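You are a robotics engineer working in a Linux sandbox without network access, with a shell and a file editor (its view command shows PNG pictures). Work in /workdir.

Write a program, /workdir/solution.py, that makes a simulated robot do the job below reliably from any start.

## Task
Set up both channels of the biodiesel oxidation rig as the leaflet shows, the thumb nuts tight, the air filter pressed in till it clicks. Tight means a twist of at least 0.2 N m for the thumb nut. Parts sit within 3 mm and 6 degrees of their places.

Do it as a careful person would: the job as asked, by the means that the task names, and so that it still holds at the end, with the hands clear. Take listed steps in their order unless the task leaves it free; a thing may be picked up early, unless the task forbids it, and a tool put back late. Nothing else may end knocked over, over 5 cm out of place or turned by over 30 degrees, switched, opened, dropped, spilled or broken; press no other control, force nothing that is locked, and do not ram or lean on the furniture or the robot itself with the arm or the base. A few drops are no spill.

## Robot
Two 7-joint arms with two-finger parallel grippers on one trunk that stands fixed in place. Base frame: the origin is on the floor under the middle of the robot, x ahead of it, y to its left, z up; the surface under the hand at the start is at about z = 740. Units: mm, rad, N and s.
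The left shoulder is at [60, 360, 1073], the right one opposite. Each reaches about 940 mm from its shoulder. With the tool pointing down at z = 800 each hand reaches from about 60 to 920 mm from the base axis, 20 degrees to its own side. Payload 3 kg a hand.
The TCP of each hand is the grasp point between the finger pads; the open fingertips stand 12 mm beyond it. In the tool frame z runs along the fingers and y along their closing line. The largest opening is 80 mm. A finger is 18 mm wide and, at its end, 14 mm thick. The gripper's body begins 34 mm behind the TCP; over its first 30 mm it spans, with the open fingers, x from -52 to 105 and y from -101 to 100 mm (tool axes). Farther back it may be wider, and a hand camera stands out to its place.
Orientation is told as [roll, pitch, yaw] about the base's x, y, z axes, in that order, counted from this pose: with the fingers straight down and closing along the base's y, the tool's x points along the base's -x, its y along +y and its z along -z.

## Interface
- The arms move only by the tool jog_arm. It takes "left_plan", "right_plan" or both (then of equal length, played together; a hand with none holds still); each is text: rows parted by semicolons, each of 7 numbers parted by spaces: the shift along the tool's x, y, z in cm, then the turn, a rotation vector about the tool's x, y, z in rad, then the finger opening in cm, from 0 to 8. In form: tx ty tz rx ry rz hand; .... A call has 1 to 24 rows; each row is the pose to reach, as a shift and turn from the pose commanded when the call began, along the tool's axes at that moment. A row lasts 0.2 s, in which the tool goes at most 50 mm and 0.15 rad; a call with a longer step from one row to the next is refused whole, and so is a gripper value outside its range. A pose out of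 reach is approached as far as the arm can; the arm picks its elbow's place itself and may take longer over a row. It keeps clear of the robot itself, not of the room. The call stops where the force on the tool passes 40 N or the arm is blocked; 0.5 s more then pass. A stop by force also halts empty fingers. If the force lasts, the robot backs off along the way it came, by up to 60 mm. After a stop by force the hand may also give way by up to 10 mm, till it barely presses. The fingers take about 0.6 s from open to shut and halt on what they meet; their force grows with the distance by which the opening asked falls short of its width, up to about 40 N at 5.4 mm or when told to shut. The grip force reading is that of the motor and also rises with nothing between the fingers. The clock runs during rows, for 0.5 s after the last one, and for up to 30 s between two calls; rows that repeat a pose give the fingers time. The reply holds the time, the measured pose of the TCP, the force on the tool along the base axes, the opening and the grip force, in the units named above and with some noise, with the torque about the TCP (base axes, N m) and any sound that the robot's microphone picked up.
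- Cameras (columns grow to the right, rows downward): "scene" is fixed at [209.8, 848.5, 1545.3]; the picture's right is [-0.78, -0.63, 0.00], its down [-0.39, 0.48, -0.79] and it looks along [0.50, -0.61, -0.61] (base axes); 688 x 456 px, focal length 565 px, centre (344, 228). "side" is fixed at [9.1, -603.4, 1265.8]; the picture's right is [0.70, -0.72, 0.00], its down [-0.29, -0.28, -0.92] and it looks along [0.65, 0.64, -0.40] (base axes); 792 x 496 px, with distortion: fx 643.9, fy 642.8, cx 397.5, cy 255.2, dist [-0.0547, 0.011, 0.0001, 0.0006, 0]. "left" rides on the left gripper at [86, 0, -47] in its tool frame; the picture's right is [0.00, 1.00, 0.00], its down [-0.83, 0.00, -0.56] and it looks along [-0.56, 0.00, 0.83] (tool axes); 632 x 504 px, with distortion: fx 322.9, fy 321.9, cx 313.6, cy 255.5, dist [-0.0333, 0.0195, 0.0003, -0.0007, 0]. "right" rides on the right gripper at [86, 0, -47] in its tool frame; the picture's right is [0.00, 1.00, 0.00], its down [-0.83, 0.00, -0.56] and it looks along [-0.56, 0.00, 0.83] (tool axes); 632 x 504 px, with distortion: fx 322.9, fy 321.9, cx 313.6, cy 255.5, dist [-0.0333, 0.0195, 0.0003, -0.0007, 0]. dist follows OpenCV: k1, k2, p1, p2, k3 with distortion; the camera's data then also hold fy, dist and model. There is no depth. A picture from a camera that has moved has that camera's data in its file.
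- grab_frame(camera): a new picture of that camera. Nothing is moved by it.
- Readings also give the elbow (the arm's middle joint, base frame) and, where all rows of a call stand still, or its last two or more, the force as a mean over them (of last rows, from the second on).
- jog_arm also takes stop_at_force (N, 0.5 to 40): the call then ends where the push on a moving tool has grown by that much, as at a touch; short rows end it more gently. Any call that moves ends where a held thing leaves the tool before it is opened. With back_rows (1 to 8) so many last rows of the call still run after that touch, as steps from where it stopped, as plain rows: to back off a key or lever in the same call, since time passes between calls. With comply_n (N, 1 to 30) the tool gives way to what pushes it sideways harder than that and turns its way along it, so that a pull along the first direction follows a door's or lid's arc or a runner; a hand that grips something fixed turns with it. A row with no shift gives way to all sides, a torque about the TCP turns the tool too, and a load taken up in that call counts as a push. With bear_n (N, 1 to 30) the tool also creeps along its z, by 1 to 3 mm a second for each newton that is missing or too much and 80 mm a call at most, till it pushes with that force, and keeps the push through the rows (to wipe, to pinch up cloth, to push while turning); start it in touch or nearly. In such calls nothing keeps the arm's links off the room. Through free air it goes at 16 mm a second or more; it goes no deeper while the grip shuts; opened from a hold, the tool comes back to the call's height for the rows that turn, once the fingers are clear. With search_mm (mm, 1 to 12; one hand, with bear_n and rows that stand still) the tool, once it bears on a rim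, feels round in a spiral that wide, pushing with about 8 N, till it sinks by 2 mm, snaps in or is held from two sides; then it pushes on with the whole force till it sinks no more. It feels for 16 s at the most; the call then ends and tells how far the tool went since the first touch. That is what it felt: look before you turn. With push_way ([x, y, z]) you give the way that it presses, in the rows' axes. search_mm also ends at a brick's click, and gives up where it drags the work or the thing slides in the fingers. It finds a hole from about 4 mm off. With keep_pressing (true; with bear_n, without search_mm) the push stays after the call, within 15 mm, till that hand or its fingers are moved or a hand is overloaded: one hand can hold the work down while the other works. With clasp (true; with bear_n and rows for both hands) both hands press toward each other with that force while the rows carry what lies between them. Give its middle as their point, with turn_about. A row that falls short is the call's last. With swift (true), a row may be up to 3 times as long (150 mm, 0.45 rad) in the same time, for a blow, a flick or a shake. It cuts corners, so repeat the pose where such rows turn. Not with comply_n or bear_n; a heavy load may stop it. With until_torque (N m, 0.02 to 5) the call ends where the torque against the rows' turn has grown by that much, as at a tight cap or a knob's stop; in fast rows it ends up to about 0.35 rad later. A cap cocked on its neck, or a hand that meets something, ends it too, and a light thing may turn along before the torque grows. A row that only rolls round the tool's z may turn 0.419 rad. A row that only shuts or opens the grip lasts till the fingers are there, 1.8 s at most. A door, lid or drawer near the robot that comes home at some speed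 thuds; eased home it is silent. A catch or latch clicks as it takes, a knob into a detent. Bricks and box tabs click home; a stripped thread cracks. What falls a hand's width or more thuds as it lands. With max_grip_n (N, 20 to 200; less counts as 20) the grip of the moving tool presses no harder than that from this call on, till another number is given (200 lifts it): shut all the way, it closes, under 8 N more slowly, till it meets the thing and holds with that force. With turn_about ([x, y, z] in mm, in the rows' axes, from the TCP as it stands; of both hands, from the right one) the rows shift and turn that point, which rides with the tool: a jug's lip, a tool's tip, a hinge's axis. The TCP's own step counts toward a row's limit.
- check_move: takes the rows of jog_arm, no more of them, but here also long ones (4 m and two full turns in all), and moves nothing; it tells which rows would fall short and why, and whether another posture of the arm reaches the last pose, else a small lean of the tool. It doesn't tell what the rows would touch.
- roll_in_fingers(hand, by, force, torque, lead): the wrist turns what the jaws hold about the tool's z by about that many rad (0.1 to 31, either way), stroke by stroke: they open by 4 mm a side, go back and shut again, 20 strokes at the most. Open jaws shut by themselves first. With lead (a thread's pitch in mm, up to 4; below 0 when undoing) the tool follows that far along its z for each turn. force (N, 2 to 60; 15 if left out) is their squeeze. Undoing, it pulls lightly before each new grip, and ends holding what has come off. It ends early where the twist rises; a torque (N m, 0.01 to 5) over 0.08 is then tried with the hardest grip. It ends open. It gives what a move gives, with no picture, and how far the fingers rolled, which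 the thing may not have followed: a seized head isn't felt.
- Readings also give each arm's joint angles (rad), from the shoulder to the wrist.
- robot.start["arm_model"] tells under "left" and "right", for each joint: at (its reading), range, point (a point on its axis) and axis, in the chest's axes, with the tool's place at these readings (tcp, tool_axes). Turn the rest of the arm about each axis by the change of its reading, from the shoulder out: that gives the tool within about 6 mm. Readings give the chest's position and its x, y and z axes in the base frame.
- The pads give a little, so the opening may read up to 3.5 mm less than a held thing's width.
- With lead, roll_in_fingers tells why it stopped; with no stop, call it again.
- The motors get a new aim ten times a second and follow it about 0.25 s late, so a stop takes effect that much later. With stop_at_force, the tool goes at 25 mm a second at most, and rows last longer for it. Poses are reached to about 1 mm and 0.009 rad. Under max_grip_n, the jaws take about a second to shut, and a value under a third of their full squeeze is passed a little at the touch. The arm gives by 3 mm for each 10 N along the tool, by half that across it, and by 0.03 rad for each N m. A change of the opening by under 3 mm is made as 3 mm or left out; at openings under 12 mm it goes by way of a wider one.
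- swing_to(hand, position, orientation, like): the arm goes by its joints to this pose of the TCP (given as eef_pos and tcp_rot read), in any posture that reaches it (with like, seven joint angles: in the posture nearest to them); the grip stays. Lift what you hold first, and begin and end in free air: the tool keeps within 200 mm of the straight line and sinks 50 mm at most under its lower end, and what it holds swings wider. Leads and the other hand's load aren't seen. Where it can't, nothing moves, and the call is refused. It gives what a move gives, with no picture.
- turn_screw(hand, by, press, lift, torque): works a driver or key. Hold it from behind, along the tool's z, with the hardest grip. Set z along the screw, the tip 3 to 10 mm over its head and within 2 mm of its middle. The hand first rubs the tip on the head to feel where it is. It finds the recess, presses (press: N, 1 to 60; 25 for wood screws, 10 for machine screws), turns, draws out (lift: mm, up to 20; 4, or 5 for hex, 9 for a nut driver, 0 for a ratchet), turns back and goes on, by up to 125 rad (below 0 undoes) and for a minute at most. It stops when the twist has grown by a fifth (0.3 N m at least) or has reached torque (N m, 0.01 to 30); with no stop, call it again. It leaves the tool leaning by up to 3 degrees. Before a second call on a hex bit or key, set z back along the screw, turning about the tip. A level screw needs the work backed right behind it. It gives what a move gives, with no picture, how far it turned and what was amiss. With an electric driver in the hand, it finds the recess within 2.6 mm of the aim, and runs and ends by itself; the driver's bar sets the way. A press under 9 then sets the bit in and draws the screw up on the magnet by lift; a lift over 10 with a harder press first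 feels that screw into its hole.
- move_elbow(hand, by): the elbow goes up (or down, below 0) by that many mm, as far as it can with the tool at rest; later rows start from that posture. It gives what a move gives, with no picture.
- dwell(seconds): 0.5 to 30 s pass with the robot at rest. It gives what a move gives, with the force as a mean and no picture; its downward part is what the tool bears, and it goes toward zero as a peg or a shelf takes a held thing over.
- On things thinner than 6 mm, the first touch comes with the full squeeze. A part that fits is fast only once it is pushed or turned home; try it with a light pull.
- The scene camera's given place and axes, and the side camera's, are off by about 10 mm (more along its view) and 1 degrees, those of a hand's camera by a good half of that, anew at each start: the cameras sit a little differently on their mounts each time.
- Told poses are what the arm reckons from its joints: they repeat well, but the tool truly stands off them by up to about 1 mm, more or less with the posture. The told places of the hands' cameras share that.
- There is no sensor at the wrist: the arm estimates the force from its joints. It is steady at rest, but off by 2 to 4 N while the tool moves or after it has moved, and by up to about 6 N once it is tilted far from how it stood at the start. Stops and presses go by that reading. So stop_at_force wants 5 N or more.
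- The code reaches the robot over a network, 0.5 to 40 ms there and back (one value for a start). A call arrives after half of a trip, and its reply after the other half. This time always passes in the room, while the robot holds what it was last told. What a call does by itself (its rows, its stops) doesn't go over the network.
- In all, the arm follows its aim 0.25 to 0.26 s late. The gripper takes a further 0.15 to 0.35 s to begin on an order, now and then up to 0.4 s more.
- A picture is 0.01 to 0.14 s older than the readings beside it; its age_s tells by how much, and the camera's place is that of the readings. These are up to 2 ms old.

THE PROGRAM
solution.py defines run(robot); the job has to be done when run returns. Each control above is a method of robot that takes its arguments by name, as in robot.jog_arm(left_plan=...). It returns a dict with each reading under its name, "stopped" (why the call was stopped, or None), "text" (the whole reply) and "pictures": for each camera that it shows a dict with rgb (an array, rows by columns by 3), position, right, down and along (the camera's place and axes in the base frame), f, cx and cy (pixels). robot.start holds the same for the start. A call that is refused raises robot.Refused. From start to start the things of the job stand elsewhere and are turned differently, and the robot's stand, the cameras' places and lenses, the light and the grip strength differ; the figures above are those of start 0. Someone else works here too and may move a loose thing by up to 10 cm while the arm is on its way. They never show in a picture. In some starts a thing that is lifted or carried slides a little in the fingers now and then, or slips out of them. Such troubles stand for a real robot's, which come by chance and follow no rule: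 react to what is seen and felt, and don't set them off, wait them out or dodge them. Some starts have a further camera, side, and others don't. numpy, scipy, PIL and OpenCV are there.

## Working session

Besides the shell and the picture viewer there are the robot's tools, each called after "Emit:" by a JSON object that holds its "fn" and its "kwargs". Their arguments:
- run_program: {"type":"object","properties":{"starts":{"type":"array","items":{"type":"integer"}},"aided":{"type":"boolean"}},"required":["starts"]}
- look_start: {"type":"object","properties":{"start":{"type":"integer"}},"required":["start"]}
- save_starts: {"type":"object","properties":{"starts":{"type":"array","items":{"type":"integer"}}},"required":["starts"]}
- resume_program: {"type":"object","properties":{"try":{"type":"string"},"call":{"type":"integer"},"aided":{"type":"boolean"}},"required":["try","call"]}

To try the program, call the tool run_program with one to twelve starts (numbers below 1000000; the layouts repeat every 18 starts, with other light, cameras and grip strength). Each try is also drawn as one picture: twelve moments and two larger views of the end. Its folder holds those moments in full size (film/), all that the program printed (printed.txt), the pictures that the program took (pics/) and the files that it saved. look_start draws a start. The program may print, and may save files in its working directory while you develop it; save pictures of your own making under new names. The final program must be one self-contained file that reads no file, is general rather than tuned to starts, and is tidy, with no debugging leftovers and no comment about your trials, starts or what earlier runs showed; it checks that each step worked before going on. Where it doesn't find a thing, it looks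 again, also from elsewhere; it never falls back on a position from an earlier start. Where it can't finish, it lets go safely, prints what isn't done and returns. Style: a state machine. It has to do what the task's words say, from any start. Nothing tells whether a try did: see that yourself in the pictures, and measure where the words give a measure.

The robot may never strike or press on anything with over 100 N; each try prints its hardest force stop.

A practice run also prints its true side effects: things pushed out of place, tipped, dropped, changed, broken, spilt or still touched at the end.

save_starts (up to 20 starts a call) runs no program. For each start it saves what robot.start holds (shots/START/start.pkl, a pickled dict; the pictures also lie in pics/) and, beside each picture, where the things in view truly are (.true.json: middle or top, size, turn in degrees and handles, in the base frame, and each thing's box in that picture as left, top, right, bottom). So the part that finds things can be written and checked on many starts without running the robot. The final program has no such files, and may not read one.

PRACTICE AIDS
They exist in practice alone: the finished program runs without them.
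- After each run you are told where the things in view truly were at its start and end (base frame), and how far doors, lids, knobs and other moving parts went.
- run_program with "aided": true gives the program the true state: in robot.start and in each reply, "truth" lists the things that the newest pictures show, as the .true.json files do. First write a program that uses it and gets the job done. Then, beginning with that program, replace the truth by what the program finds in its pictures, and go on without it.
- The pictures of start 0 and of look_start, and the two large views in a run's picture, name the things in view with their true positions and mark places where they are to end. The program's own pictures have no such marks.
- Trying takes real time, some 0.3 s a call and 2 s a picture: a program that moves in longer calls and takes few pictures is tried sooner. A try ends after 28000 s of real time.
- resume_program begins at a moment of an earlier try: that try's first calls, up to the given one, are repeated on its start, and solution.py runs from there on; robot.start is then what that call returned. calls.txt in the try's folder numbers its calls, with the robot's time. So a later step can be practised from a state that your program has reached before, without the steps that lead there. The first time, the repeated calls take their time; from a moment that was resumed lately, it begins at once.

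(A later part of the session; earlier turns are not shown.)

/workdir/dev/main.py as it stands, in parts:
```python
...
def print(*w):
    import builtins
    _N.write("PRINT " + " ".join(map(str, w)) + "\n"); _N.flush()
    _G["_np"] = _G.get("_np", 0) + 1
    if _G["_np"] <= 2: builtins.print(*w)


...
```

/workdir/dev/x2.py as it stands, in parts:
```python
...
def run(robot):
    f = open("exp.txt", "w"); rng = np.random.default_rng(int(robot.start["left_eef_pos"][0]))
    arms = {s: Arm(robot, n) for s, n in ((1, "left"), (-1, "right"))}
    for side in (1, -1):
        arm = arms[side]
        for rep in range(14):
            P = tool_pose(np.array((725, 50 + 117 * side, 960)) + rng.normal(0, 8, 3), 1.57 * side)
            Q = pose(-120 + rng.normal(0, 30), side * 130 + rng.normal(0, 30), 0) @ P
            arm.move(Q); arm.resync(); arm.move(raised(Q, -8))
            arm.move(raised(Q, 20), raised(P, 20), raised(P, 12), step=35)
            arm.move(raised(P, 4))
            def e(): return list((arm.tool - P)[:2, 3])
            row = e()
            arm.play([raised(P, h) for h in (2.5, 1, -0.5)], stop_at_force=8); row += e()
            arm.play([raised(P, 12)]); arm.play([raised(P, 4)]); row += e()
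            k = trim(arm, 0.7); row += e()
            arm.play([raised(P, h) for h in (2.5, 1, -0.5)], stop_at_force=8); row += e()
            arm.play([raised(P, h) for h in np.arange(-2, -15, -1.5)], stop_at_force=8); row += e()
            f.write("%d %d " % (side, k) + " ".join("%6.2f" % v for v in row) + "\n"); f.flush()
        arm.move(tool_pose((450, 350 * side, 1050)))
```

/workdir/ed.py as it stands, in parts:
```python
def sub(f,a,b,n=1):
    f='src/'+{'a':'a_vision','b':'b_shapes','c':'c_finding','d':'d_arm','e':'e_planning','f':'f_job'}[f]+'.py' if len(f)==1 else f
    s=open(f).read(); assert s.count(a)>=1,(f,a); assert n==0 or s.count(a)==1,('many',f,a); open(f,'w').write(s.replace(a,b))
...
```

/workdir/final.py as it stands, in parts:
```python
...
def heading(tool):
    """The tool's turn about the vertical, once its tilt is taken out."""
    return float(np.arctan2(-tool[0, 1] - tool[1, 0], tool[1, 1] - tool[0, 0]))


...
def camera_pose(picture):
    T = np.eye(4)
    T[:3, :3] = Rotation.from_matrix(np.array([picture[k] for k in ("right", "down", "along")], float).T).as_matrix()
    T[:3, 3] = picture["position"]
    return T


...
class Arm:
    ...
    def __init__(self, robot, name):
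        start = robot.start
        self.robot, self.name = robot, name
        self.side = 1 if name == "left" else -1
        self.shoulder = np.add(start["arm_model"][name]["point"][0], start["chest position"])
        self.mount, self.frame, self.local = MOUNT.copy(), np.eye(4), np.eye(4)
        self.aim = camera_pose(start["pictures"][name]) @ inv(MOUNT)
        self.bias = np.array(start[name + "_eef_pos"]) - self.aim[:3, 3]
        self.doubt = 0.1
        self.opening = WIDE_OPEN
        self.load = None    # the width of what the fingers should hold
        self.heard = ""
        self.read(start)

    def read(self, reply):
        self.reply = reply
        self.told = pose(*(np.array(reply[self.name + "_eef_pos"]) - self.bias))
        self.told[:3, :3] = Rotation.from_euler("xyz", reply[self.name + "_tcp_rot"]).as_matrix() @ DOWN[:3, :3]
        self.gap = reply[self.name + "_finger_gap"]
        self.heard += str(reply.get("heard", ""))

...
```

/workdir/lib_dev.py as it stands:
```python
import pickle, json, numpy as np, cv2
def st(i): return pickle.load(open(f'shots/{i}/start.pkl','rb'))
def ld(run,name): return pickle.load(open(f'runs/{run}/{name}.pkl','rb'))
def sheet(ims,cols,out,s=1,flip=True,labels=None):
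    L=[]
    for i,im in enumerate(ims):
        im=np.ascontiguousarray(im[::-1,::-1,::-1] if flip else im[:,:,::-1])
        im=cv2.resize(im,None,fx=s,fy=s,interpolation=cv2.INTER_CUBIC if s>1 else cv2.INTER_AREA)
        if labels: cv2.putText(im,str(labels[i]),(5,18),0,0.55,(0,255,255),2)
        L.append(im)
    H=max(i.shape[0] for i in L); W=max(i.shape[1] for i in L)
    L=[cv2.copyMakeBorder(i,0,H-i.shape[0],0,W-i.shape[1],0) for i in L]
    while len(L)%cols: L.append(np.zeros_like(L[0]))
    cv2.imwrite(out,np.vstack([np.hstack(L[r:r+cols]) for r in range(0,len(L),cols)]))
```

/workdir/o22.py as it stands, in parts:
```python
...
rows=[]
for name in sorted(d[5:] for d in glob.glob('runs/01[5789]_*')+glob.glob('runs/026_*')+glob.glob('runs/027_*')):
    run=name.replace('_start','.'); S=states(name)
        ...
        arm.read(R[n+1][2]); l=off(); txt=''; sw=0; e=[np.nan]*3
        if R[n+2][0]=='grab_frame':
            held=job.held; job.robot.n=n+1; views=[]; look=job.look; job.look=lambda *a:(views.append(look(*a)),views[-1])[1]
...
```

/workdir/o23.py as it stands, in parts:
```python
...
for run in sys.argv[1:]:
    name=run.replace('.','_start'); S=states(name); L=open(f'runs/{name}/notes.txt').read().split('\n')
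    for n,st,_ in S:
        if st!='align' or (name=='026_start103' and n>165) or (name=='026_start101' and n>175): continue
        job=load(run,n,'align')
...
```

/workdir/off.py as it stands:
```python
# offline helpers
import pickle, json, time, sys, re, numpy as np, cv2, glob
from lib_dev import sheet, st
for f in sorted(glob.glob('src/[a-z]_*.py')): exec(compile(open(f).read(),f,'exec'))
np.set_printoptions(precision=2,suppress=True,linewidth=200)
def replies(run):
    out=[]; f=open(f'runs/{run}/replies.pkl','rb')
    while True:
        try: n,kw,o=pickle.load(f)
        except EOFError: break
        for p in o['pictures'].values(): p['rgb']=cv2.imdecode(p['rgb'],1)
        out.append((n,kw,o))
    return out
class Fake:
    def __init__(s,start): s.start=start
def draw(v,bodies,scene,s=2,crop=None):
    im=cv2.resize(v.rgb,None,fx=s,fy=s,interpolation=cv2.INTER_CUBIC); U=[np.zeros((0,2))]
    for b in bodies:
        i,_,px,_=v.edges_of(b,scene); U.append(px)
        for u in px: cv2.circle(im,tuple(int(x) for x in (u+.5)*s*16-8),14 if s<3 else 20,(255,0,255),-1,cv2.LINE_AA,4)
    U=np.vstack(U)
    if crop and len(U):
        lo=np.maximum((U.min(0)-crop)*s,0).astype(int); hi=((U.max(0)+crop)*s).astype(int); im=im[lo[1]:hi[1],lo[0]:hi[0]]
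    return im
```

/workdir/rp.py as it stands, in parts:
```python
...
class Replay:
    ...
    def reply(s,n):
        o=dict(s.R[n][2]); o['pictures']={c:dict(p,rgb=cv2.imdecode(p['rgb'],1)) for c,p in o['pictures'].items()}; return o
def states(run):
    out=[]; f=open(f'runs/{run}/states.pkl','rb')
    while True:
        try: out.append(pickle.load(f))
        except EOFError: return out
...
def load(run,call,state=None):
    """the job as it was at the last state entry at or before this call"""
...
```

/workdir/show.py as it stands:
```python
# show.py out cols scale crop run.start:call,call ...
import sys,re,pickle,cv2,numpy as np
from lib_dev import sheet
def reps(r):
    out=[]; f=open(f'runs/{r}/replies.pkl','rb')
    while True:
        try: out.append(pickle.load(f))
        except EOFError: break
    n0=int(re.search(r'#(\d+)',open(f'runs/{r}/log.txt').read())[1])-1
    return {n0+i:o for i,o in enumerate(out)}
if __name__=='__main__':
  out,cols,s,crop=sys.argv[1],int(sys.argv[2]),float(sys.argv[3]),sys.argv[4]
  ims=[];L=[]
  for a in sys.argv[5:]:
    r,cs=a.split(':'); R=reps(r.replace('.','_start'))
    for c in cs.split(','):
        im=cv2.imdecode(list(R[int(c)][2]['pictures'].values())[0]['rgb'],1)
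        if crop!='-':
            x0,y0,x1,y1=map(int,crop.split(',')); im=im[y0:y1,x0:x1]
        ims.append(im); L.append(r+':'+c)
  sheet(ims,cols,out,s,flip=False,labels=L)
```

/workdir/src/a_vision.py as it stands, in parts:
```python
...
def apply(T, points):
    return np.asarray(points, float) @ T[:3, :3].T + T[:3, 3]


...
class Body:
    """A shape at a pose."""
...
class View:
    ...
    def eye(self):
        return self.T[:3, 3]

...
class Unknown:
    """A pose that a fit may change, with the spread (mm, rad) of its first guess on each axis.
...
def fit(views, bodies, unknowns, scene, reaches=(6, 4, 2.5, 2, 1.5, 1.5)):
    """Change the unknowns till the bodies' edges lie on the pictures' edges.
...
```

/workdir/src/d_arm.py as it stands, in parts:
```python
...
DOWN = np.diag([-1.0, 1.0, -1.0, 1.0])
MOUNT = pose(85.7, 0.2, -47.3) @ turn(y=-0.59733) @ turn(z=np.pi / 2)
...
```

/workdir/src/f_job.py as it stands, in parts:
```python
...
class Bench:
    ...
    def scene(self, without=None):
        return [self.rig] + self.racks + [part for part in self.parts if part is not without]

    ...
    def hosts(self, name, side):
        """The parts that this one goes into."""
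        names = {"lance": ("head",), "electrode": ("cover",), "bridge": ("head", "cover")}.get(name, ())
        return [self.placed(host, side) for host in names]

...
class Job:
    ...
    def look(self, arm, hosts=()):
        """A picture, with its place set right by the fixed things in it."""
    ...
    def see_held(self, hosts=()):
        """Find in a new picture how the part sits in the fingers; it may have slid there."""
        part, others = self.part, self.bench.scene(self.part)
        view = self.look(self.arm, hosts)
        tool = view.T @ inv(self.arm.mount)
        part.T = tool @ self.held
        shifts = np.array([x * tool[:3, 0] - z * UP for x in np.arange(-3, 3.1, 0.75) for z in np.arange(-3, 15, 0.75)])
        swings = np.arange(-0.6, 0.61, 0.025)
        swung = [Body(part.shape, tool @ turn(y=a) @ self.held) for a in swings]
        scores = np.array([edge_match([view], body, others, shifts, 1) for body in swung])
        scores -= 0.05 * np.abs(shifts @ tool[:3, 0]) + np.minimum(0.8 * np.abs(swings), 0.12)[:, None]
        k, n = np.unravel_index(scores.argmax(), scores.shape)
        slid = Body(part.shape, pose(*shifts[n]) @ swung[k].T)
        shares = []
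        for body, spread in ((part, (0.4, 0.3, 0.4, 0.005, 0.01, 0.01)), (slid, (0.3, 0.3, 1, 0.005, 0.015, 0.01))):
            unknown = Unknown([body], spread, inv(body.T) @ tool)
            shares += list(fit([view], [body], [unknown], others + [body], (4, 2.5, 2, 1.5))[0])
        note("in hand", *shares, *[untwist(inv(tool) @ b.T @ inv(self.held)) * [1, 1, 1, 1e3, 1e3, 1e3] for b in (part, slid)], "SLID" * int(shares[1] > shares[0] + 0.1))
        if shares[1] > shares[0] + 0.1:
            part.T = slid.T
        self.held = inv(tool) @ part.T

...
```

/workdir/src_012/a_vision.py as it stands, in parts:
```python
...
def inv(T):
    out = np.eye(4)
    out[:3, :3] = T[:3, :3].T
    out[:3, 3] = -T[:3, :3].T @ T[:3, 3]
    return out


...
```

```bash
cd /workdir && cat > o24.py <<'EOF'
exec(open('rp.py').read())
for run in sys.argv[1:]:
    name=run.replace('.','_start'); R=reps(name); print(run)
    for hand in ('left','right'):
        last=None; rows=[]
        for n in sorted(R):
            nm,kw,o=R[n]
            if hand+'_eef_pos' in o and nm!='grab_frame': last=o
            if hand in o['pictures'] and (nm in('grab_frame','start')):
                T=camera_pose(o['pictures'][hand])@inv(MOUNT); src=o if hand+'_eef_pos' in o else last
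                Rr=Rotation.from_euler('xyz',src[hand+'_tcp_rot']).as_matrix()@DOWN[:3,:3]
                rows.append((n,heading(T),*(np.array(src[hand+'_eef_pos'])-T[:3,3]),*(Rotation.from_matrix(Rr@T[:3,:3].T).as_rotvec()*1e3),src is o))
        rows=np.array(rows); 
        if run.endswith('103') and hand=='right': print(rows[:45])
        print(hand,'first',rows[0,2:8],'median',np.median(rows[:,2:8],0),'std',rows[:,2:8].std(0))
EOF
python3 o24.py 026.103 026.101 026.106
```

```text
026.103
left first [-0.2  -0.74 -0.09 -0.48 -0.06 -0.2 ] median [-0.44 -1.17  0.05 -0.49  0.52 -0.2 ] std [0.14 0.18 0.12 0.6  0.63 0.72]
[[  0.     0.     1.89  -0.66   0.77  -0.97   0.3   -0.11   1.  ]
 [ 16.    -0.87   1.52  -1.16   0.76   0.26   1.17  -1.29   0.  ]
 [ 18.     0.53   0.89  -0.18   0.92   0.46   0.29   1.19   0.  ]
 [ 20.     1.93  -0.12   1.05   0.48  -0.69   2.19  -0.46   0.  ]
 [ 22.    -0.     1.64  -0.52   0.8    0.3   -0.54  -1.2    0.  ]
 [ 24.     0.     1.59  -0.32   0.61   0.02   0.24  -0.21   0.  ]
 [ 26.     0.     1.74  -0.44   0.29  -0.64   1.3    0.93   0.  ]
 [ 28.     0.04   2.16  -0.54   0.55  -1.01   0.88   0.3    0.  ]
 [ 32.     0.04   1.62  -0.18   0.23  -0.13   0.4    0.01   0.  ]
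 [ 35.    -2.32  -0.25  -1.4    0.72  -0.69   1.23  -0.8    0.  ]
 [ 38.    -2.31  -0.32  -1.95   0.61  -0.51   1.12  -0.22   0.  ]
 [ 53.     0.13   1.87  -0.33   0.8   -1.78   0.93  -1.82   0.  ]
 [ 57.     0.13   1.67  -0.19   1.    -0.45   1.13  -0.79   0.  ]
 [ 59.     0.05   1.6   -0.1    0.64   0.1    1.51  -0.46   0.  ]
 [ 64.     0.04   1.7   -0.56   0.5   -0.08   0.79   0.29   0.  ]
 [ 67.     1.66   0.08   0.72   0.75  -0.16  -0.38   0.3    0.  ]
 [ 71.     1.66   0.04   0.71   0.74  -0.46   0.62   0.25   0.  ]
 [ 73.     1.09   0.81   0.96   0.52   0.95   1.33  -0.33   0.  ]
 [ 78.     1.09   0.83   1.24   0.45   0.2    0.78   1.11   0.  ]
 [135.     0.14   1.88  -0.31   0.69  -0.3    1.75  -0.09   0.  ]
 [139.     0.14   1.76  -0.3    0.37   0.6   -0.09  -0.23   0.  ]
 [141.     0.87   1.05   0.63   0.31   0.1    1.62  -1.44   0.  ]
 [146.     0.87   1.11   0.71   0.26  -1.14   1.91  -0.45   0.  ]
 [148.    -1.16   1.25  -1.58   0.53  -0.61  -0.39  -1.27   0.  ]
 [152.    -1.17   1.48  -1.63   0.74  -0.44   1.06   0.29   0.  ]
 [154.    -1.57   0.59  -1.68   0.95   0.27   0.14   1.01   0.  ]
 [157.    -1.57   0.86  -1.85   0.63  -0.41   1.58   0.22   0.  ]
 [159.    -1.6    0.38  -1.93   0.52  -1.1    0.34  -0.34   0.  ]
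 [162.    -1.59   0.36  -1.63   1.24  -0.08   1.25  -0.88   0.  ]
 [165.    -1.59   0.69  -1.36   0.99  -1.46   0.6   -0.25   0.  ]
 [167.    -1.59   0.5   -1.74   1.38   0.5    1.4    0.41   0.  ]
 [172.    -2.    -0.07  -0.96   1.7   -0.73   0.33  -0.06   0.  ]
 [176.    -1.92   0.22  -0.91   1.6   -1.2    1.96  -0.24   0.  ]
 [180.    -1.89   0.27  -0.93   1.36  -1.25   1.9   -0.2    0.  ]
 [184.    -1.87   0.2   -1.05   1.1   -0.35   0.94   0.2    0.  ]
 [188.    -1.86   0.22  -1.05   1.36   0.     0.34  -0.16   0.  ]
 [192.    -1.86   0.02  -1.06   1.51  -1.33   1.08  -0.06   0.  ]
 [196.    -1.85   0.4   -1.14   1.16   1.05   1.05   0.27   0.  ]
 [200.    -1.85   0.33  -1.15   1.46  -1.83   1.67  -1.34   0.  ]
 [204.    -1.84   0.61  -0.93   1.48  -1.52   1.64  -0.57   0.  ]
 [208.    -1.83   0.23  -1.34   1.39  -1.65   1.78   0.04   0.  ]
 [212.    -1.83   0.19  -1.24   1.25  -1.19   1.63  -0.34   0.  ]
 [216.    -1.82   0.43  -1.37   1.37  -0.77   0.5    0.9    0.  ]
 [220.    -1.82   0.39  -0.97   1.45  -1.47   0.66   0.49   0.  ]]
right first [ 1.89 -0.66  0.77 -0.97  0.3  -0.11] median [ 0.65 -0.93  0.77 -0.46  1.06 -0.18] std [0.7  0.85 0.41 0.73 0.68 0.69]
026.101
left first [ 0.96 -1.2  -0.28  0.64 -1.07 -0.31] median [ 0.65 -1.17  0.02 -0.03 -0.51 -0.88] std [0.18 0.19 0.16 0.56 0.59 0.77]
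right first [ 0.77  0.03 -0.06  0.72 -1.35 -1.81] median [ 0.78  0.1  -0.16  0.12 -0.23 -0.66] std [0.14 0.16 0.2  0.51 0.57 0.71]
026.106
left first [ 0.87 -1.63  0.05  0.43  0.57  0.58] median [ 0.87 -1.47  0.06  0.42  0.17  0.06] std [0.18 0.17 0.16 0.63 0.61 0.65]
right first [ 1.   -0.1  -0.51 -1.68  0.08 -1.37] median [ 0.88  0.16 -0.27  0.24  0.08 -0.14] std [0.23 0.19 0.16 0.67 0.65 0.67]
```

```bash
cd /workdir && cat > o25.py <<'EOF'
exec(open('rp.py').read())
o=reps('026_start103')[0][2]
print(list(o)); print({k:v for k,v in o['pictures']['right'].items() if k!='rgb'}); print({k:v for k,v in o['arm_model']['right'].items() if k in('tcp','tool_axes','at')}, o['right_eef_pos'], o['right_joint angles'], o['chest position']); print(o.get('text','')[:600])
for d in sorted(glob.glob('runs/01[5789]_*')+glob.glob('runs/026_*')):
    name=d[5:]; R=reps(name); txt=name.ljust(13)
    for hand in ('left','right'):
        last=None; A=[];b=[]
        for n in sorted(R):
            nm,kw,o=R[n]
            if hand+'_eef_pos' in o and nm!='grab_frame': last=o
            if hand in o['pictures'] and (nm in('grab_frame','start')):
                T=camera_pose(o['pictures'][hand])@inv(MOUNT)
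                A.append(np.c_[np.eye(3),T[:3,:3]]); b.append(np.array(last[hand+'_eef_pos'])-T[:3,3])
        A=np.vstack(A+[0.01*np.eye(6)]); b=np.r_[np.concatenate(b),np.zeros(6)]; x=np.linalg.lstsq(A,b,rcond=None)[0]
        txt+=' | base %5.2f %5.2f %5.2f tool %5.2f %5.2f %5.2f rms %.2f'%(*x,(A@x-b).std())
    print(txt,flush=True)
EOF
python3 o25.py
```

```text
['stopped', 'text', 'time_s', 'left_eef_pos', 'left_tcp_rot', 'left_force', 'left_wrist_torque', 'left_finger_gap', 'left_grasp_force', 'left_joint angles', 'left_elbow', 'right_eef_pos', 'right_tcp_rot', 'right_force', 'right_wrist_torque', 'right_finger_gap', 'right_grasp_force', 'right_joint angles', 'right_elbow', 'chest position', 'chest axes', 'pictures', 'arm_model']
{'position': array([ 532. , -317.6, 1099.5]), 'right': array([-0.,  1., -0.]), 'down': array([0.83, 0.  , 0.56]), 'along': array([ 0.56, -0.  , -0.83]), 'f': 322.9, 'cx': 313.6, 'cy': 255.5, 'fy': 321.9, 'dist': array([-0.03,  0.02,  0.  , -0.  ,  0.  ]), 'model': 'radial', 'age_s': 0.079}
{'at': [0.08011, 0.05725, -0.00559, 2.04605, -0.00157, 1.03847, 0.0754], 'tcp': [619.6, -318.4, -20.1], 'tool_axes': [[-1.0, -0.0001, 0.0001], [-0.0001, 1.0, -0.0017], [-0.0001, -0.0017, -1.0]]} [619.6, -318.5, 1053.0] [0.08, 0.058, -0.005, 2.046, -0.002, 1.038, 0.075] [-0.1, -0.0, 1073.0]
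time_s: 0.0
left_eef_pos: [517.9, 161.9, 1143.9]
left_tcp_rot: [0.0, 0.0, 0.0]
left_force: [0.0, 0.0, 0.0]
left_wrist_torque: [0.0, 0.0, 0.0]
left_finger_gap: 80.0
left_grasp_force: 0.1
left_joint angles: [0.302, -0.192, 0.099, 2.096, 0.019, 1.237, 0.393]
left_elbow: [76.8, 346.0, 1399.0]
right_eef_pos: [619.6, -318.5, 1053.0]
right_tcp_rot: [-0.002, 0.0, 0.0]
right_force: [0.0, 0.0, 0.0]
right_wrist_torque: [0.0, 0.0, 0.0]
right_finger_gap: 80.0
right_grasp_force: 0.1
right_joint angles: [0.08, 0.058, -0.005, 2.046, -0.002, 1.038, 0.075]
right_elbow: [160.0, -351.8, 1384.1]
chest position: [-
015_start1    | base -1.74 -0.36  0.13 tool -0.10  0.25  0.13 rms 0.14 | base -0.24 -0.87 -0.30 tool -0.08  0.23 -0.02 rms 0.16
015_start10   | base -0.28  1.38 -0.30 tool -0.10  0.18 -0.33 rms 0.16 | base -0.74  0.12 -0.02 tool -0.06  0.18  0.24 rms 0.16
015_start14   | base  1.47  0.25  0.20 tool -0.05  0.38  0.17 rms 0.14 | base  0.12  0.79 -0.12 tool -0.11  0.37  0.10 rms 0.14
015_start15   | base  1.08 -0.63  0.12 tool -0.06  0.15  0.23 rms 0.16 | base  0.50  0.43 -0.15 tool -0.06  0.13  0.14 rms 0.18
017_start0    | base -0.21  1.30  0.12 tool -0.01  0.28  0.07 rms 0.17 | base -0.63  0.20  0.04 tool  0.02  0.15  0.25 rms 0.15
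017_start12   | base  0.83  1.22  0.15 tool -0.10  0.28  0.12 rms 0.16 | base -0.45  0.67 -0.09 tool -0.07  0.22  0.13 rms 0.14
017_start3    | base  1.29 -1.10  0.18 tool -0.09  0.22  0.14 rms 0.15 | base  0.78  0.42 -0.19 tool -0.08  0.20  0.09 rms 0.14
017_start8    | base -0.65  1.67  0.24 tool -0.08  0.22  0.26 rms 0.16 | base -0.97  0.09 -0.25 tool -0.13  0.23  0.02 rms 0.17
018_start16   | base  0.46 -1.19  0.31 tool -0.07  0.19  0.27 rms 0.18 | base  0.72  0.04 -0.08 tool -0.09  0.22  0.11 rms 0.16
018_start2    | base -1.35  0.33  0.28 tool -0.09  0.29  0.25 rms 0.16 | base -0.39 -0.57 -0.03 tool -0.07  0.29  0.16 rms 0.15
018_start5    | base -0.11 -1.65  0.11 tool -0.09  0.22  0.08 rms 0.13 | base  0.70 -0.44 -0.21 tool -0.09  0.19  0.07 rms 0.15
018_start9    | base -0.04  1.56  0.04 tool -0.07  0.09  0.04 rms 0.15 | base -0.69  0.29 -0.20 tool -0.07  0.10 -0.00 rms 0.14
019_start11   | base -1.25  0.94  0.36 tool -0.10  0.05  0.32 rms 0.14 | base -0.66 -0.38 -0.16 tool -0.08  0.05  0.07 rms 0.20
019_start2    | base -1.38  0.31  0.20 tool -0.11  0.27  0.19 rms 0.16 | base -0.37 -0.58 -0.08 tool -0.09  0.28  0.12 rms 0.16
019_start5    | base -0.12 -1.63  0.23 tool -0.09  0.19  0.17 rms 0.15 | base  0.77 -0.42 -0.10 tool -0.05  0.19  0.16 rms 0.16
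019_start7    | base  1.83 -0.53 -0.04 tool  0.00  0.28  0.06 rms 0.15 | base  0.57  0.86 -0.71 tool -0.07  0.27 -0.39 rms 0.17
026_start100  | base  1.14 -0.01  0.36 tool -0.15  0.16  0.26 rms 0.15 | base  0.29  0.52 -0.19 tool -0.07  0.20 -0.01 rms 0.15
026_start101  | base  0.56 -1.17  0.01 tool -0.12  0.05  0.00 rms 0.16 | base  0.71  0.06 -0.18 tool -0.10  0.06  0.01 rms 0.16
026_start102  | base -1.76 -0.01  0.57 tool -0.07  0.20  0.55 rms 0.15 | base -0.42 -0.83  0.07 tool -0.04  0.15  0.41 rms 0.17
026_start103  | base -0.51 -1.18 -0.27 tool -0.09  0.08 -0.31 rms 0.14 | base  0.45 -0.53 -0.02 tool -1.33  0.20 -0.67 rms 0.17
026_start104  | base -0.27  1.13  0.26 tool -0.07  0.25  0.21 rms 0.15 | base -0.65  0.07 -0.30 tool -0.12  0.28 -0.07 rms 0.15
026_start105  | base  1.26 -0.22  0.19 tool -0.15  0.21  0.20 rms 0.15 | base  0.41  0.68 -0.23 tool -0.10  0.19 -0.10 rms 0.18
026_start106  | base  0.76 -1.58  0.03 tool -0.08  0.19 -0.03 rms 0.15 | base  0.85  0.04 -0.25 tool -0.12  0.19  0.00 rms 0.16
026_start107  | base  1.51  0.63 -0.08 tool -0.05  0.12 -0.17 rms 0.15 | base -0.01  0.83 -0.60 tool -0.09  0.12 -0.37 rms 0.14
```

```bash
cd /workdir && cp -r src src_030 && grep -n "^ 1\(6[2-9]\|7[0-9]\) " runs/026_start101/notes.txt | sed 's/  */ /g' | cut -c1-200; python3 o21.py 026.101; cat ed.py; grep -n "bias\|\.told\|MOUNT" src/*.py
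```

```text
230: 162 look [-0.08 0.11 0.04 -0. -0.24 0.32] [0.78 0. 0.64] [212. 0. 99.]
231: 162 check 0.92 206.00 [-0.08 -0.55 0.17 -3.38 -2.41 0.53]
233: 162 plan cover left seat 6.79 [589.97 318.95 756.76] 1.37 [725.15 167.35 874.76] 1.57 0.00
234: 163 -- approach
235: 165 look [-0.01 0. -0.01 -0.01 -0.03 0.01] [0. 0.29 0. ] [0. 7. 0.]
236: 165 refit 0.82 214.00 [0. 0. 0.]
237: 165 located 0.82 [ 0.49 -0.57 0. 0. 0. 0.28]
238: 165 -- grasp
239: 167 down True [-0.63 -0.01 -0.13 -0. -0. -0. ]
240: 168 gap 53.00 [0.5 0.7 2.1]
241: 169 look [ 0. -0. 0. -0. -0. 0.] [0. 0. 0.] [0. 0. 0.]
242: 169 gripped [0.92] [181.] [ 0.01 -0.77 -0.02 0. 0. 0.89] [ 0.92 0.41 -0.04]
243: 169 -- carry
244: 170 -- align
245: 171 look [-0.33 -0.06 -0.11 -0.02 -0.26 -0.1 ] [0.76 0.64 0. ] [306. 47. 0.]
246: 171 in hand 0.65 0.72 [ 0.1 -0.23 -0. 0.19 -9.18 -10.91] [ -0.08 -0.22 0.3 -0.06 -24.9 -11.3 ] 
247: 172 hover [-0.8 -0.01 31.33]
248: 172 -- insert
249: 173 lowered True [-0.69 -1.39 10.83] [-2.8 1.1 3.1]
250: 174 look [-0.32 0.05 -0.15 0.23 -0.21 -0.01] [0.62 0.65 0. ] [236. 43. 0.]
251: 174 in hand 0.22 0.49 [ 0.1 -0.1 0.13 0.04 -3.46 -3.06] [ -0.8 -0.07 0.55 -0.57 386.46 -0.84] SLID
252: 175 searched [-0.82 -8.11 8.92] [-1.3 0.9 1.5] stopped in row 2 (left hand): it sank and bears again, or is held from two sides; the commanded pose is now the measured one
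253: 176 look [-0.68 0.15 -0.22 -0.03 -0.44 -0.07] [0.72 0.68 0. ] [252. 69. 0.]
254: 176 in hand 0.38 0.57 [ 0.01 0.06 -0.05 0.18 5.31 0.54] [-0.02 -0.03 -0.17 -0.09 13.53 -1.09] SLID
255: 177 BLOCKED row 1 steps farther than a row can; nothing moved stopped in row 2 (left hand): it sank and bears again, or is held from two sides; the commanded pose is now the measured one
256: 177 SETBACK 1 back_off
257: 177 -- back_off
258: 178 -- carry
259: 179 -- align
026.101 153 cover -1 r part 0.88 [-0.09 -0.07 -0.04] [-5. -0.  1.] rig 0.75 [ 0.08 -0.04 -0.04] [ 0. -1.  2.] | sum [-0.01 -0.11] [ 0.15 -0.15  3.81]
026.101 170 cover 1 l part 0.88 [-0.95  0.46 -1.42] [ 3. 20. 18.] rig 0.72 [0.25 0.08 0.06] [-2. -1. -4.] | sum [-0.7   0.54] [-0.69 -1.39 10.83]
def sub(f,a,b,n=1):
    f='src/'+{'a':'a_vision','b':'b_shapes','c':'c_finding','d':'d_arm','e':'e_planning','f':'f_job'}[f]+'.py' if len(f)==1 else f
    s=open(f).read(); assert s.count(a)>=1,(f,a); assert n==0 or s.count(a)==1,('many',f,a); open(f,'w').write(s.replace(a,b))
def between(f,a,b,new):
    """replace from marker a up to (not including) marker b"""
    f='src/'+{'a':'a_vision','b':'b_shapes','c':'c_finding','d':'d_arm','e':'e_planning','f':'f_job'}[f]+'.py' if len(f)==1 else f
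    s=open(f).read(); i=s.index(a); j=s.index(b,i+1) if b else len(s); open(f,'w').write(s[:i]+new+s[j:])
src/d_arm.py:6:MOUNT = pose(85.7, 0.2, -47.3) @ turn(y=-0.59733) @ turn(z=np.pi / 2)
src/d_arm.py:33:    camera = tool_pose((0, 0, 0), yaw, pitch) @ MOUNT
src/d_arm.py:64:        self.mount, self.frame, self.local = MOUNT.copy(), np.eye(4), np.eye(4)
src/d_arm.py:65:        self.aim = camera_pose(start["pictures"][name]) @ inv(MOUNT)
src/d_arm.py:66:        self.bias = np.array(start[name + "_eef_pos"]) - self.aim[:3, 3]
src/d_arm.py:75:        self.told = pose(*(np.array(reply[self.name + "_eef_pos"]) - self.bias))
src/d_arm.py:76:        self.told[:3, :3] = Rotation.from_euler("xyz", reply[self.name + "_tcp_rot"]).as_matrix() @ DOWN[:3, :3]
src/d_arm.py:83:        return self.local @ self.told
src/d_arm.py:90:        told = camera_pose(picture) @ inv(MOUNT)
src/d_arm.py:92:        view.told = told
src/d_arm.py:97:        self.told = view.told
src/d_arm.py:102:        self.local = view.T @ inv(view.told @ self.mount)
src/d_arm.py:156:        self.aim, self.doubt = self.told.copy(), 1.0
src/d_arm.py:160:        error = untwist(inv(self.aim) @ self.told)
src/d_arm.py:193:            rig, mount = pose(*v[6:]), MOUNT @ twist(v[:6])
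src/d_arm.py:194:            errors = [untwist(inv(view.told @ mount @ inv(view.T) @ seen.T) @ rig) / ([1] * 3 + [0.004] * 3)
src/d_arm.py:200:        self.mount, rig = MOUNT @ twist(v[:6]), Body(SHAPES["rig"], pose(*v[6:]))
src/d_arm.py:203:            view.T, view.hand.T = view.told @ self.mount, inv(self.mount)
src/f_job.py:358:            note("calibrated", len(sightings), untwist(inv(MOUNT) @ arm.mount), untwist(told))
```

```bash
cd /workdir && cat > o26.py <<'EOF'
exec(open('rp.py').read())
for name in sorted(d[5:] for d in glob.glob('runs/01[5789]_*')+glob.glob('runs/026_*')):
    run=name.replace('_start','.'); S=states(name); L=open(f'runs/{name}/notes.txt').read().split('\n')
    for n,st,_ in S:
        if st!='align' or (name=='026_start103' and n>165) or (name=='026_start101' and n>175): continue
        job=load(run,n,'align')
        if job.part.name not in('cover','head'): continue
        views=[]; look=job.look; job.look=lambda *a:(views.append(look(*a)),views[-1])[1]
        job.see_held(); v=views[0]; p=job.part; ear=40 if p.name=='cover' else 35; tool=v.T@inv(job.arm.mount)
        others=job.bench.scene(p)
        (s0,),_=fit([v],[p],[],others+[p],(1.5,)); txt=''; g=0
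        for sp in ((0.5,0.3,1.5,0.005,0.04,0.03),(1,0.5,1.5,0.01,0.05,0.05)):
            b=Body(p.shape,p.T); u=Unknown([b],sp,inv(b.T)@tool)
            (s1,),_=fit([v],[b],[u],others+[b],(3,2,1.5,1.5,1.5)); g=max(g,s1-s0)
            txt+=' | %+.2f ear %s %s'%(s1-s0,apply(inv(p.T)@b.T,(ear,0,7))-(ear,0,7),(u.value[3:]*1e3).round())
        low=[l for l in L if l.split()[:2]==[str(n+3),'lowered']]
        print('*' if g>0.06 else ' ',run,n,p.name,'%.2f'%s0,txt,re.findall(r'\[.*?\]',low[0])[0] if low else '',flush=True)
EOF
python3 o26.py | sed 's/  */ /g' > /tmp/o26.txt; wc -l /tmp/o26.txt; grep '^\*' /tmp/o26.txt; grep -v '^\*' /tmp/o26.txt | head -12
```

```text
67 /tmp/o26.txt
* 017.3 352 cover 0.67 | +0.16 ear [ 0. 0.34 -0.01] [ -0. -0. -12.] | +0.17 ear [-0.02 0.37 -0.02] [ -0. -0. -15.] [ 1.38 -0.02 3.98]
* 017.8 368 cover 0.68 | +0.17 ear [-0.1 -0.57 -0.31] [ 0. -6. 19.] | +0.18 ear [-0.13 -0.62 -0.35] [-0. -6. 22.] [ 0.08 -0.61 0.37]
* 017.8 392 head 0.75 | +0.10 ear [-0.27 -0.36 -0.78] [ -0. -16. 8.] | +0.10 ear [-0.5 -0.49 -1.17] [ -0. -23. 10.] [ 0.33 -0.85 3.8 ]
* 017.8 419 head 0.67 | +0.03 ear [0.15 0.33 0.08] [ -0. -1. -12.] | +0.11 ear [0.47 0.38 0.31] [ 0. 0. -16.] [-0.33 0.79 4.48]
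* 018.9 261 cover 0.72 | -0.00 ear [ 0.12 -0.01 0.07] [ 0. -2. 1.] | +0.06 ear [ 0.28 -0.01 0.09] [ 0. -5. 0.] [0.1 0.57 0.18]
* 018.9 285 head 0.73 | -0.01 ear [-0.06 -0.01 -0.05] [ 0. -1. -0.] | +0.07 ear [-0.74 -0.36 -0.46] [ 1. -4. 5.] [-0.01 0.01 3.81]
* 019.5 388 head 0.86 | +0.05 ear [-0.15 0.02 -0.08] [ 0. 2. -3.] | +0.08 ear [-0.37 0. -0.28] [ 1. 0. -3.] [ 0.54 -0.39 0.18]
* 026.101 170 cover 0.62 | +0.18 ear [-0.37 0.29 -0.77] [ 0. -12. -10.] | +0.28 ear [-0.77 0.37 -1.31] [ 1. -19. -14.] [-0.69 -1.39 10.83]
* 026.102 230 head 0.78 | +0.12 ear [ 0.05 0.34 -0.41] [ -0. -11. -12.] | +0.14 ear [ 0.16 0.35 -0.31] [ -1. -10. -14.] [ 0.38 -0.04 3.34]
* 026.104 169 cover 0.79 | +0.04 ear [0.12 0.03 0.15] [ 0. 1. -2.] | +0.07 ear [0.19 0.03 0.23] [ 1. 2. -2.] [ 0.07 -0.28 4.37]
* 026.104 186 head 0.71 | -0.01 ear [-0.03 0.03 -0.01] [-0. 0. -2.] | +0.08 ear [-0.67 -0.35 -0.49] [ 1. -4. 2.] [ 0.52 -0.28 6.99]
* 026.104 213 head 0.80 | +0.04 ear [-0.03 0.17 0.29] [-0. 10. -4.] | +0.11 ear [-0.5 0.21 -0.22] [-0. 4. -1.] [-0.05 -0.14 7.23]
* 026.105 183 head 0.74 | -0.02 ear [-0.18 -0.03 -0.13] [ 0. -1. -1.] | +0.18 ear [-0.79 -0.2 -0.6 ] [ 1. -6. -1.] [0.22 0.02 4.01]
* 026.105 210 head 0.65 | +0.21 ear [ 0.09 0.5 -0.68] [ -0. -17. -14.] | +0.23 ear [ 0.41 0.43 -0.4 ] [ -0. -15. -15.] [-0.05 0.71 2.21]
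* 026.106 191 head 0.84 | +0.03 ear [-0.14 -0.03 -0.1 ] [ 0. -0. -1.] | +0.08 ear [-0.53 -0.08 -0.38] [ 0. -3. -2.] [-0.18 0.25 3.9 ]
* 026.107 206 head 0.79 | +0.01 ear [-0.06 -0.03 -0.05] [ 0. -1. 0.] | +0.09 ear [-0.34 -0.22 -0.31] [ 1. -4. 4.] [0.33 0.18 4.07]
 015.1 152 cover 0.98 | -0.02 ear [ 0.08 0.03 -0.05] [ 0. 0. -2.] | -0.01 ear [ 0.17 0.04 -0.09] [ 0. -0. -2.] [ 0.33 -0.02 0.13]
 015.1 167 cover 0.91 | -0.01 ear [-0.1 0.05 -0.07] [ 0. 0. -2.] | -0.02 ear [-0.15 0.06 -0.12] [ 0. -0. -2.] [ 0.06 -0.13 0.28]
 015.1 180 head 0.91 | +0.00 ear [-0.07 0.02 -0.05] [ 0. 0. -2.] | +0.00 ear [-0.3 -0.06 -0.26] [ 0. -2. -2.] [0.45 0.14 4.33]
 015.1 207 head 0.90 | -0.03 ear [-0.1 0.11 -0.09] [ 0. 1. -3.] | -0.02 ear [-0.35 0.15 -0.31] [ 0. -1. -3.] [ 0.05 -0.14 0.14]
 015.10 162 cover 0.96 | -0.03 ear [-0.16 -0.02 -0.14] [-0. -0. 1.] | -0.05 ear [-0.22 -0.02 -0.21] [-0. -1. 1.] [0.06 0.26 0.2 ]
 015.10 180 cover 0.88 | +0.01 ear [0.07 0.01 0.11] [-0. 1. -1.] | +0.03 ear [0.1 0.02 0.14] [ 0. 1. -1.] [ 0.11 -0.47 3.86]
 015.10 207 head 0.89 | +0.04 ear [-0.16 -0.04 -0.15] [ 0. -1. -1.] | +0.05 ear [-0.54 -0.23 -0.5 ] [ 0. -5. 2.] [ 0.34 -0.24 4.17]
 015.10 239 head 0.88 | +0.03 ear [-0.12 -0.02 -0.1 ] [ 0. -0. -1.] | +0.04 ear [-0.47 -0.18 -0.43] [ 0. -4. 1.] [0.41 0.06 6.74]
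 015.10 266 head 0.85 | +0.00 ear [-0.18 0.1 -0.19] [ 0. -2. -1.] | +0.04 ear [-0.46 0.2 -0.43] [ 1. -5. -2.] [ 0.16 -0.39 3.97]
 015.10 296 head 0.86 | +0.01 ear [-0.19 0.08 -0.17] [ 0. -1. -1.] | +0.02 ear [-0.51 0.23 -0.47] [ 1. -5. -2.] [-0.11 0.12 -0.03]
 015.14 150 cover 0.90 | +0.01 ear [ 0.07 -0.03 0.09] [0. 1. 1.] | +0.01 ear [ 0.11 -0.03 0.14] [1. 1. 1.] [ 0.08 -0.1 -0.24]
 015.14 164 cover 0.87 | -0.01 ear [ 0.05 -0.02 0.08] [-1. 1. 0.] | -0.01 ear [ 0.06 -0.03 0.09] [-2. 1. 1.] [ 0.47 -0.24 2.49]
```

```bash
cd /workdir && python3 - <<'EOF'
from ed import *
sub('f','''        for body, spread in ((part, (0.4, 0.3, 0.4, 0.005, 0.01, 0.01)), (slid, (0.3, 0.3, 1, 0.005, 0.015, 0.01))):
            unknown = Unknown([body], spread, inv(body.T) @ tool)
            shares += list(fit([view], [body], [unknown], others + [body], (4, 2.5, 2, 1.5))[0])
''','''        for body, spread in ((part, (0.4, 0.3, 0.4, 0.005, 0.01, 0.01)), (slid, (0.5, 0.3, 1.5, 0.005, 0.04, 0.03))):
            unknown = Unknown([body], spread, inv(body.T) @ tool)
            shares += list(fit([view], [body], [unknown], others + [body], (4, 2.5, 2, 1.5, 1.5, 1.5))[0])
''')
EOF
cat > o27.py <<'EOF'
exec(open('rp.py').read())
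got=[]
def note(*w):
    if w[0]=='in hand': got.append(w)
for name in sorted(d[5:] for d in glob.glob('runs/01[57]_*')+glob.glob('runs/026_*'))[int(sys.argv[1])::2]:
    run=name.replace('_start','.'); S=states(name); L=open(f'runs/{name}/notes.txt').read().split('\n')
    for n,st,_ in S:
        if st!='align' or (name=='026_start103' and n>165) or (name=='026_start101' and n>175): continue
        job=load(run,n,'align'); job.see_held(job.bench.hosts(*job.todo[0])); w=got[-1]
        old=[l for l in L if l.split()[:3]==[str(n+1),'in','hand']][0]
        low=[l for l in L if l.split()[:2]==[str(n+3),'lowered']]
        print('*' if w[2]-w[1]>0.07 or 'SLID' in old else ' ',run,n,job.part.name,'%.2f %+.2f'%(w[1],w[2]-w[1]),w[3].round(1),w[4].round(1),'| old',*old.split()[3:5],'SLID'*('SLID' in old),re.findall(r'\[.*?\]',low[0])[0] if low else '',flush=True)
EOF
(python3 o27.py 0 > /tmp/a0.txt & python3 o27.py 1 > /tmp/a1.txt; wait); cat /tmp/a[01].txt | sed 's/  */ /g' > /tmp/o27.txt; wc -l /tmp/o27.txt; grep '^\*' /tmp/o27.txt
```

```text
0 /tmp/o27.txtTraceback (most recent call last):
  File "/workdir/o27.py", line 9, in <module>
    job=load(run,n,'align'); job.see_held(job.bench.hosts(*job.todo[0])); w=got[-1]
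                                                                            ~~~^^^^
IndexError: list index out of range
Traceback (most recent call last):
  File "/workdir/o27.py", line 9, in <module>
    job=load(run,n,'align'); job.see_held(job.bench.hosts(*job.todo[0])); w=got[-1]
                                                                            ~~~^^^^
IndexError: list index out of range
```

```bash
cd /workdir && grep -n "def note\|note *=" off.py rp.py lib_dev.py src/*.py; sed -i 's/^got=\[\]/got=[]/; s/^for name in sorted/off.note=note\nfor name in sorted/' o27.py && (python3 o27.py 0 > /tmp/a0.txt & python3 o27.py 1 > /tmp/a1.txt; wait); cat /tmp/a[01].txt | sed 's/  */ /g' > /tmp/o27.txt; wc -l /tmp/o27.txt; grep '^\*' /tmp/o27.txt
```

```text
rp.py:40:def note(*w):
rp.py:43:import off; off.note=note
src/f_job.py:10:def note(*words):
269 /tmp/o27.txt
* 015.1 98 tube 0.69 +0.08 [ 0. -0.1 0. 0.7 -1.6 0.3] [-0.8 -0.1 0.7 1.4 -6.3 3.5] | old 0.75 0.76 [ 0.77 -0.14 0.15]
* 015.14 334 bridge 0.65 +0.08 [-0. 0. -0.1 -0.1 -0. 3. ] [ -0.1 -0. -0.6 0.2 -10.5 4.7] | old 0.62 0.71 [-0.55 -0.33 12.02]
* 015.14 353 bridge 0.57 +0.12 [ 0.1 0. 0. -0.5 0.9 1. ] [ -0. -0. -0.3 0.2 -18.8 -11.1] | old 0.61 0.60 [-0.08 -0.06 0.31]
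* 017.3 112 probe 0.34 +0.34 [ 0. 0. 0. -0.5 0.1 -0. ] [-0.1 0. 1.2 -0.6 -3.6 -0.1] | old 0.42 0.66 SLID [ 0.08 -0.46 0.79]
* 017.3 352 cover 0.35 +0.49 [-0.1 -0. -0.1 0.1 0.4 -1.9] [ 0. 0. 0. -0.9 -48.2 -29.9] | old 0.38 0.77 SLID [ 1.38 -0.02 3.98]
* 026.100 34 filter 0.32 +0.62 [-0. -0.1 -0. 0.7 0.3 0.5] [ 0.3 0. 3.2 -0.7 1.9 -3.8] | old 0.32 0.94 SLID [0.89 0.06 7.84]
* 026.100 98 tube 0.61 +0.10 [-0. -0. 0.1 1.1 2.3 0. ] [-0.8 0. 0.6 0.4 0.1 -0. ] | old 0.67 0.70 [ 1.07 -0.97 0.43]
* 026.102 230 head 0.50 +0.40 [ 0.3 0.2 0.3 -0. -1.8 4.8] [ 0.2 0. 1.3 -0.4 -61.3 -16.7] | old 0.53 0.83 SLID [ 0.38 -0.04 3.34]
* 026.102 317 electrode 0.81 +0.07 [-0. 0. -0. 0.7 -1.4 -1.1] [ 0. 0. -0.1 0.3 -17.3 -4.6] | old 0.82 0.88 [0.61 0.05 0.43]
* 026.104 84 sleeve 0.16 +0.48 [-0. 0. -0.1 0.2 -0.8 0. ] [ 0.2 -0.1 2.3 0.9 -5.2 0.4] | old 0.17 0.64 SLID [ 0.65 -0.43 -0.39]
* 026.104 213 head 0.74 +0.08 [-0. -0. 0.1 0. 1.2 2. ] [-0.1 -0. 0. -0. 13.9 -6.2] | old 0.81 0.76 [-0.05 -0.14 7.23]
* 026.104 323 electrode 0.54 +0.30 [ 0. 0.1 0. -0.5 1.4 -0.1] [-0. 0. 2.1 -0.3 -4.6 -0.3] | old 0.53 0.82 SLID [ 0.11 -0.42 0.33]
* 026.106 191 head 0.84 +0.09 [-0.1 0. 0.1 0.2 1.1 0.2] [-0.9 0. 0.6 -0. -3.8 0.5] | old 0.85 0.91 [-0.18 0.25 3.9 ]
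* 026.106 320 bridge 0.60 +0.13 [-0. 0.1 -0. 0.1 0.4 4.7] [-0.2 -0. -0.4 0.9 8.6 10.2] | old 0.64 0.61 [-0.09 0.12 0.74]
* 015.10 375 electrode 0.88 +0.07 [ 0.1 -0.1 0.1 2.1 -1.2 -3.6] [ 0. -0. 0. 0.8 -18.2 -13. ] | old 0.89 0.94 [ 0.16 -0.48 0.13]
* 015.10 389 electrode 0.58 +0.21 [ 0. 0.1 0. -0.7 1.8 0. ] [ -0. 0. 1.9 0.2 -35.1 0.1] | old 0.57 0.78 SLID [-0.13 0.25 0.46]
* 015.10 421 bridge 0.58 +0.16 [ 0. 0. 0. 0.1 0.7 -0.2] [ -0. 0. 0. -0.5 4.7 -14. ] | old 0.65 0.61 [-0.03 -0.12 0.67]
* 015.15 110 tube 0.56 +0.14 [ 0. 0. -0. 0.1 0.7 0.2] [-0.8 -0.1 0.7 2. -7.2 3.4] | old 0.59 0.70 SLID [ 0.62 -0.6 -0.58]
* 015.15 317 bridge 0.74 +0.10 [-0. 0. -0.1 -0.4 -0.3 4. ] [-0.2 -0. -0.4 -0. 7. 6.3] | old 0.71 0.81 [0.27 0.19 0.68]
* 017.8 130 probe 0.51 +0.13 [-0.1 0.1 -0.2 -0.7 0.4 -0. ] [ 0.8 0.1 -0.8 -1. 25.3 1.3] | old 0.52 0.64 SLID [ 0.8 -0.38 -1.22]
* 017.8 199 sleeve 0.21 +0.60 [-0. -0. -0.1 0.1 -1.3 0. ] [ 0. -0. 2.5 -0.1 -1.6 -0. ] | old 0.21 0.81 SLID [ 0.38 -0.4 42.62]
* 017.8 368 cover 0.35 +0.50 [-0. 0.1 -0. -0.2 0.2 4.2] [ 0. -0.1 -0.1 0.4 -40.1 32.7] | old 0.39 0.74 SLID [ 0.08 -0.61 0.37]
* 017.8 392 head 0.74 +0.13 [ 0.1 0. 0.1 -0.1 -4.3 0.3] [ -0.1 0. 0.5 -0.1 -23.5 9.9] | old 0.82 0.85 [ 0.33 -0.85 3.8 ]
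* 017.8 419 head 0.37 +0.35 [ 0.1 0.1 0.1 -0.2 -0.4 0.8] [ 0.2 0. 1.3 -0.7 -80.9 -18.7] | old 0.45 0.71 SLID [-0.33 0.79 4.48]
* 017.8 539 electrode 0.38 +0.14 [ 0.1 0. 0.1 -0.6 2.5 0.2] [ 0.5 0. -2.2 -0.3 -23.5 0.5] | old 0.46 0.49 [ 0.35 -0.14 55.59]
* 026.101 56 probe 0.54 +0.13 [-0.1 -0.1 -0.3 1.1 0.5 0.1] [ 0. -0. -0.6 1.2 7.6 0.7] | old 0.66 0.67 [ 0.35 0.03 -0.66]
* 026.101 70 sleeve 0.12 +0.69 [ 0. -0. 0.1 0. -0.2 -0. ] [-0.3 0.1 4.4 -0.9 -3. -1. ] | old 0.14 0.72 SLID [ 0.29 0.21 -0.34]
* 026.101 125 cup 0.57 +0.08 [-0. 0. 0.1 0.4 -0.7 0.2] [-0.2 0. 0.2 0.1 -5.4 0.2] | old 0.59 0.63 [-0.14 -0.08 0.34]
* 026.101 170 cover 0.57 +0.30 [ 0. -0.2 -0.1 0.2 -6. -7.6] [ -0.3 -0. 0.4 0. -26.7 -24.5] | old 0.65 0.72 [-0.69 -1.39 10.83]
* 026.105 125 cup 0.62 +0.11 [-0. 0. 0.1 0.6 -0.2 -0.1] [-0.8 0.1 0.6 -0.2 -6.7 -2.4] | old 0.65 0.74 [ 0.65 -0.05 0.1 ]
* 026.105 210 head 0.35 +0.50 [-0. 0. -0. 0.2 -0.5 0.7] [ 0.3 -0. 0.8 -0.5 -71.5 -15. ] | old 0.36 0.70 SLID [-0.05 0.71 2.21]
* 026.105 301 lance 0.71 +0.21 [-0.1 0.1 -0. -1.8 -2.9 2.3] [ 0.1 0.1 4. -0.4 -36.2 2.9] | old 0.70 0.91 SLID [ 0.13 -0.03 1.47]
* 026.105 345 bridge 0.70 -0.10 [0. 0.1 0. 0.1 0.3 3.3] [-0.1 -0.1 -0.1 0.3 20.3 -8.2] | old 0.45 0.59 SLID [-0.03 -0.16 12.67]
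* 026.107 238 nut 0.93 +0.07 [-0. -0.1 0.1 -0.1 1.7 -0.1] [-0.8 -0.1 0.6 -0.1 6. -0.3] | old 0.96 1.00 [ 0.1 0.43 10.69]
* 026.107 360 bridge 0.65 +0.11 [ 0. -0.2 0. 1. 0.1 -5.3] [ -0. -0. -0.5 0.1 -13.8 -12.2] | old 0.52 0.57 [-0.22 -0.1 0.58]
```

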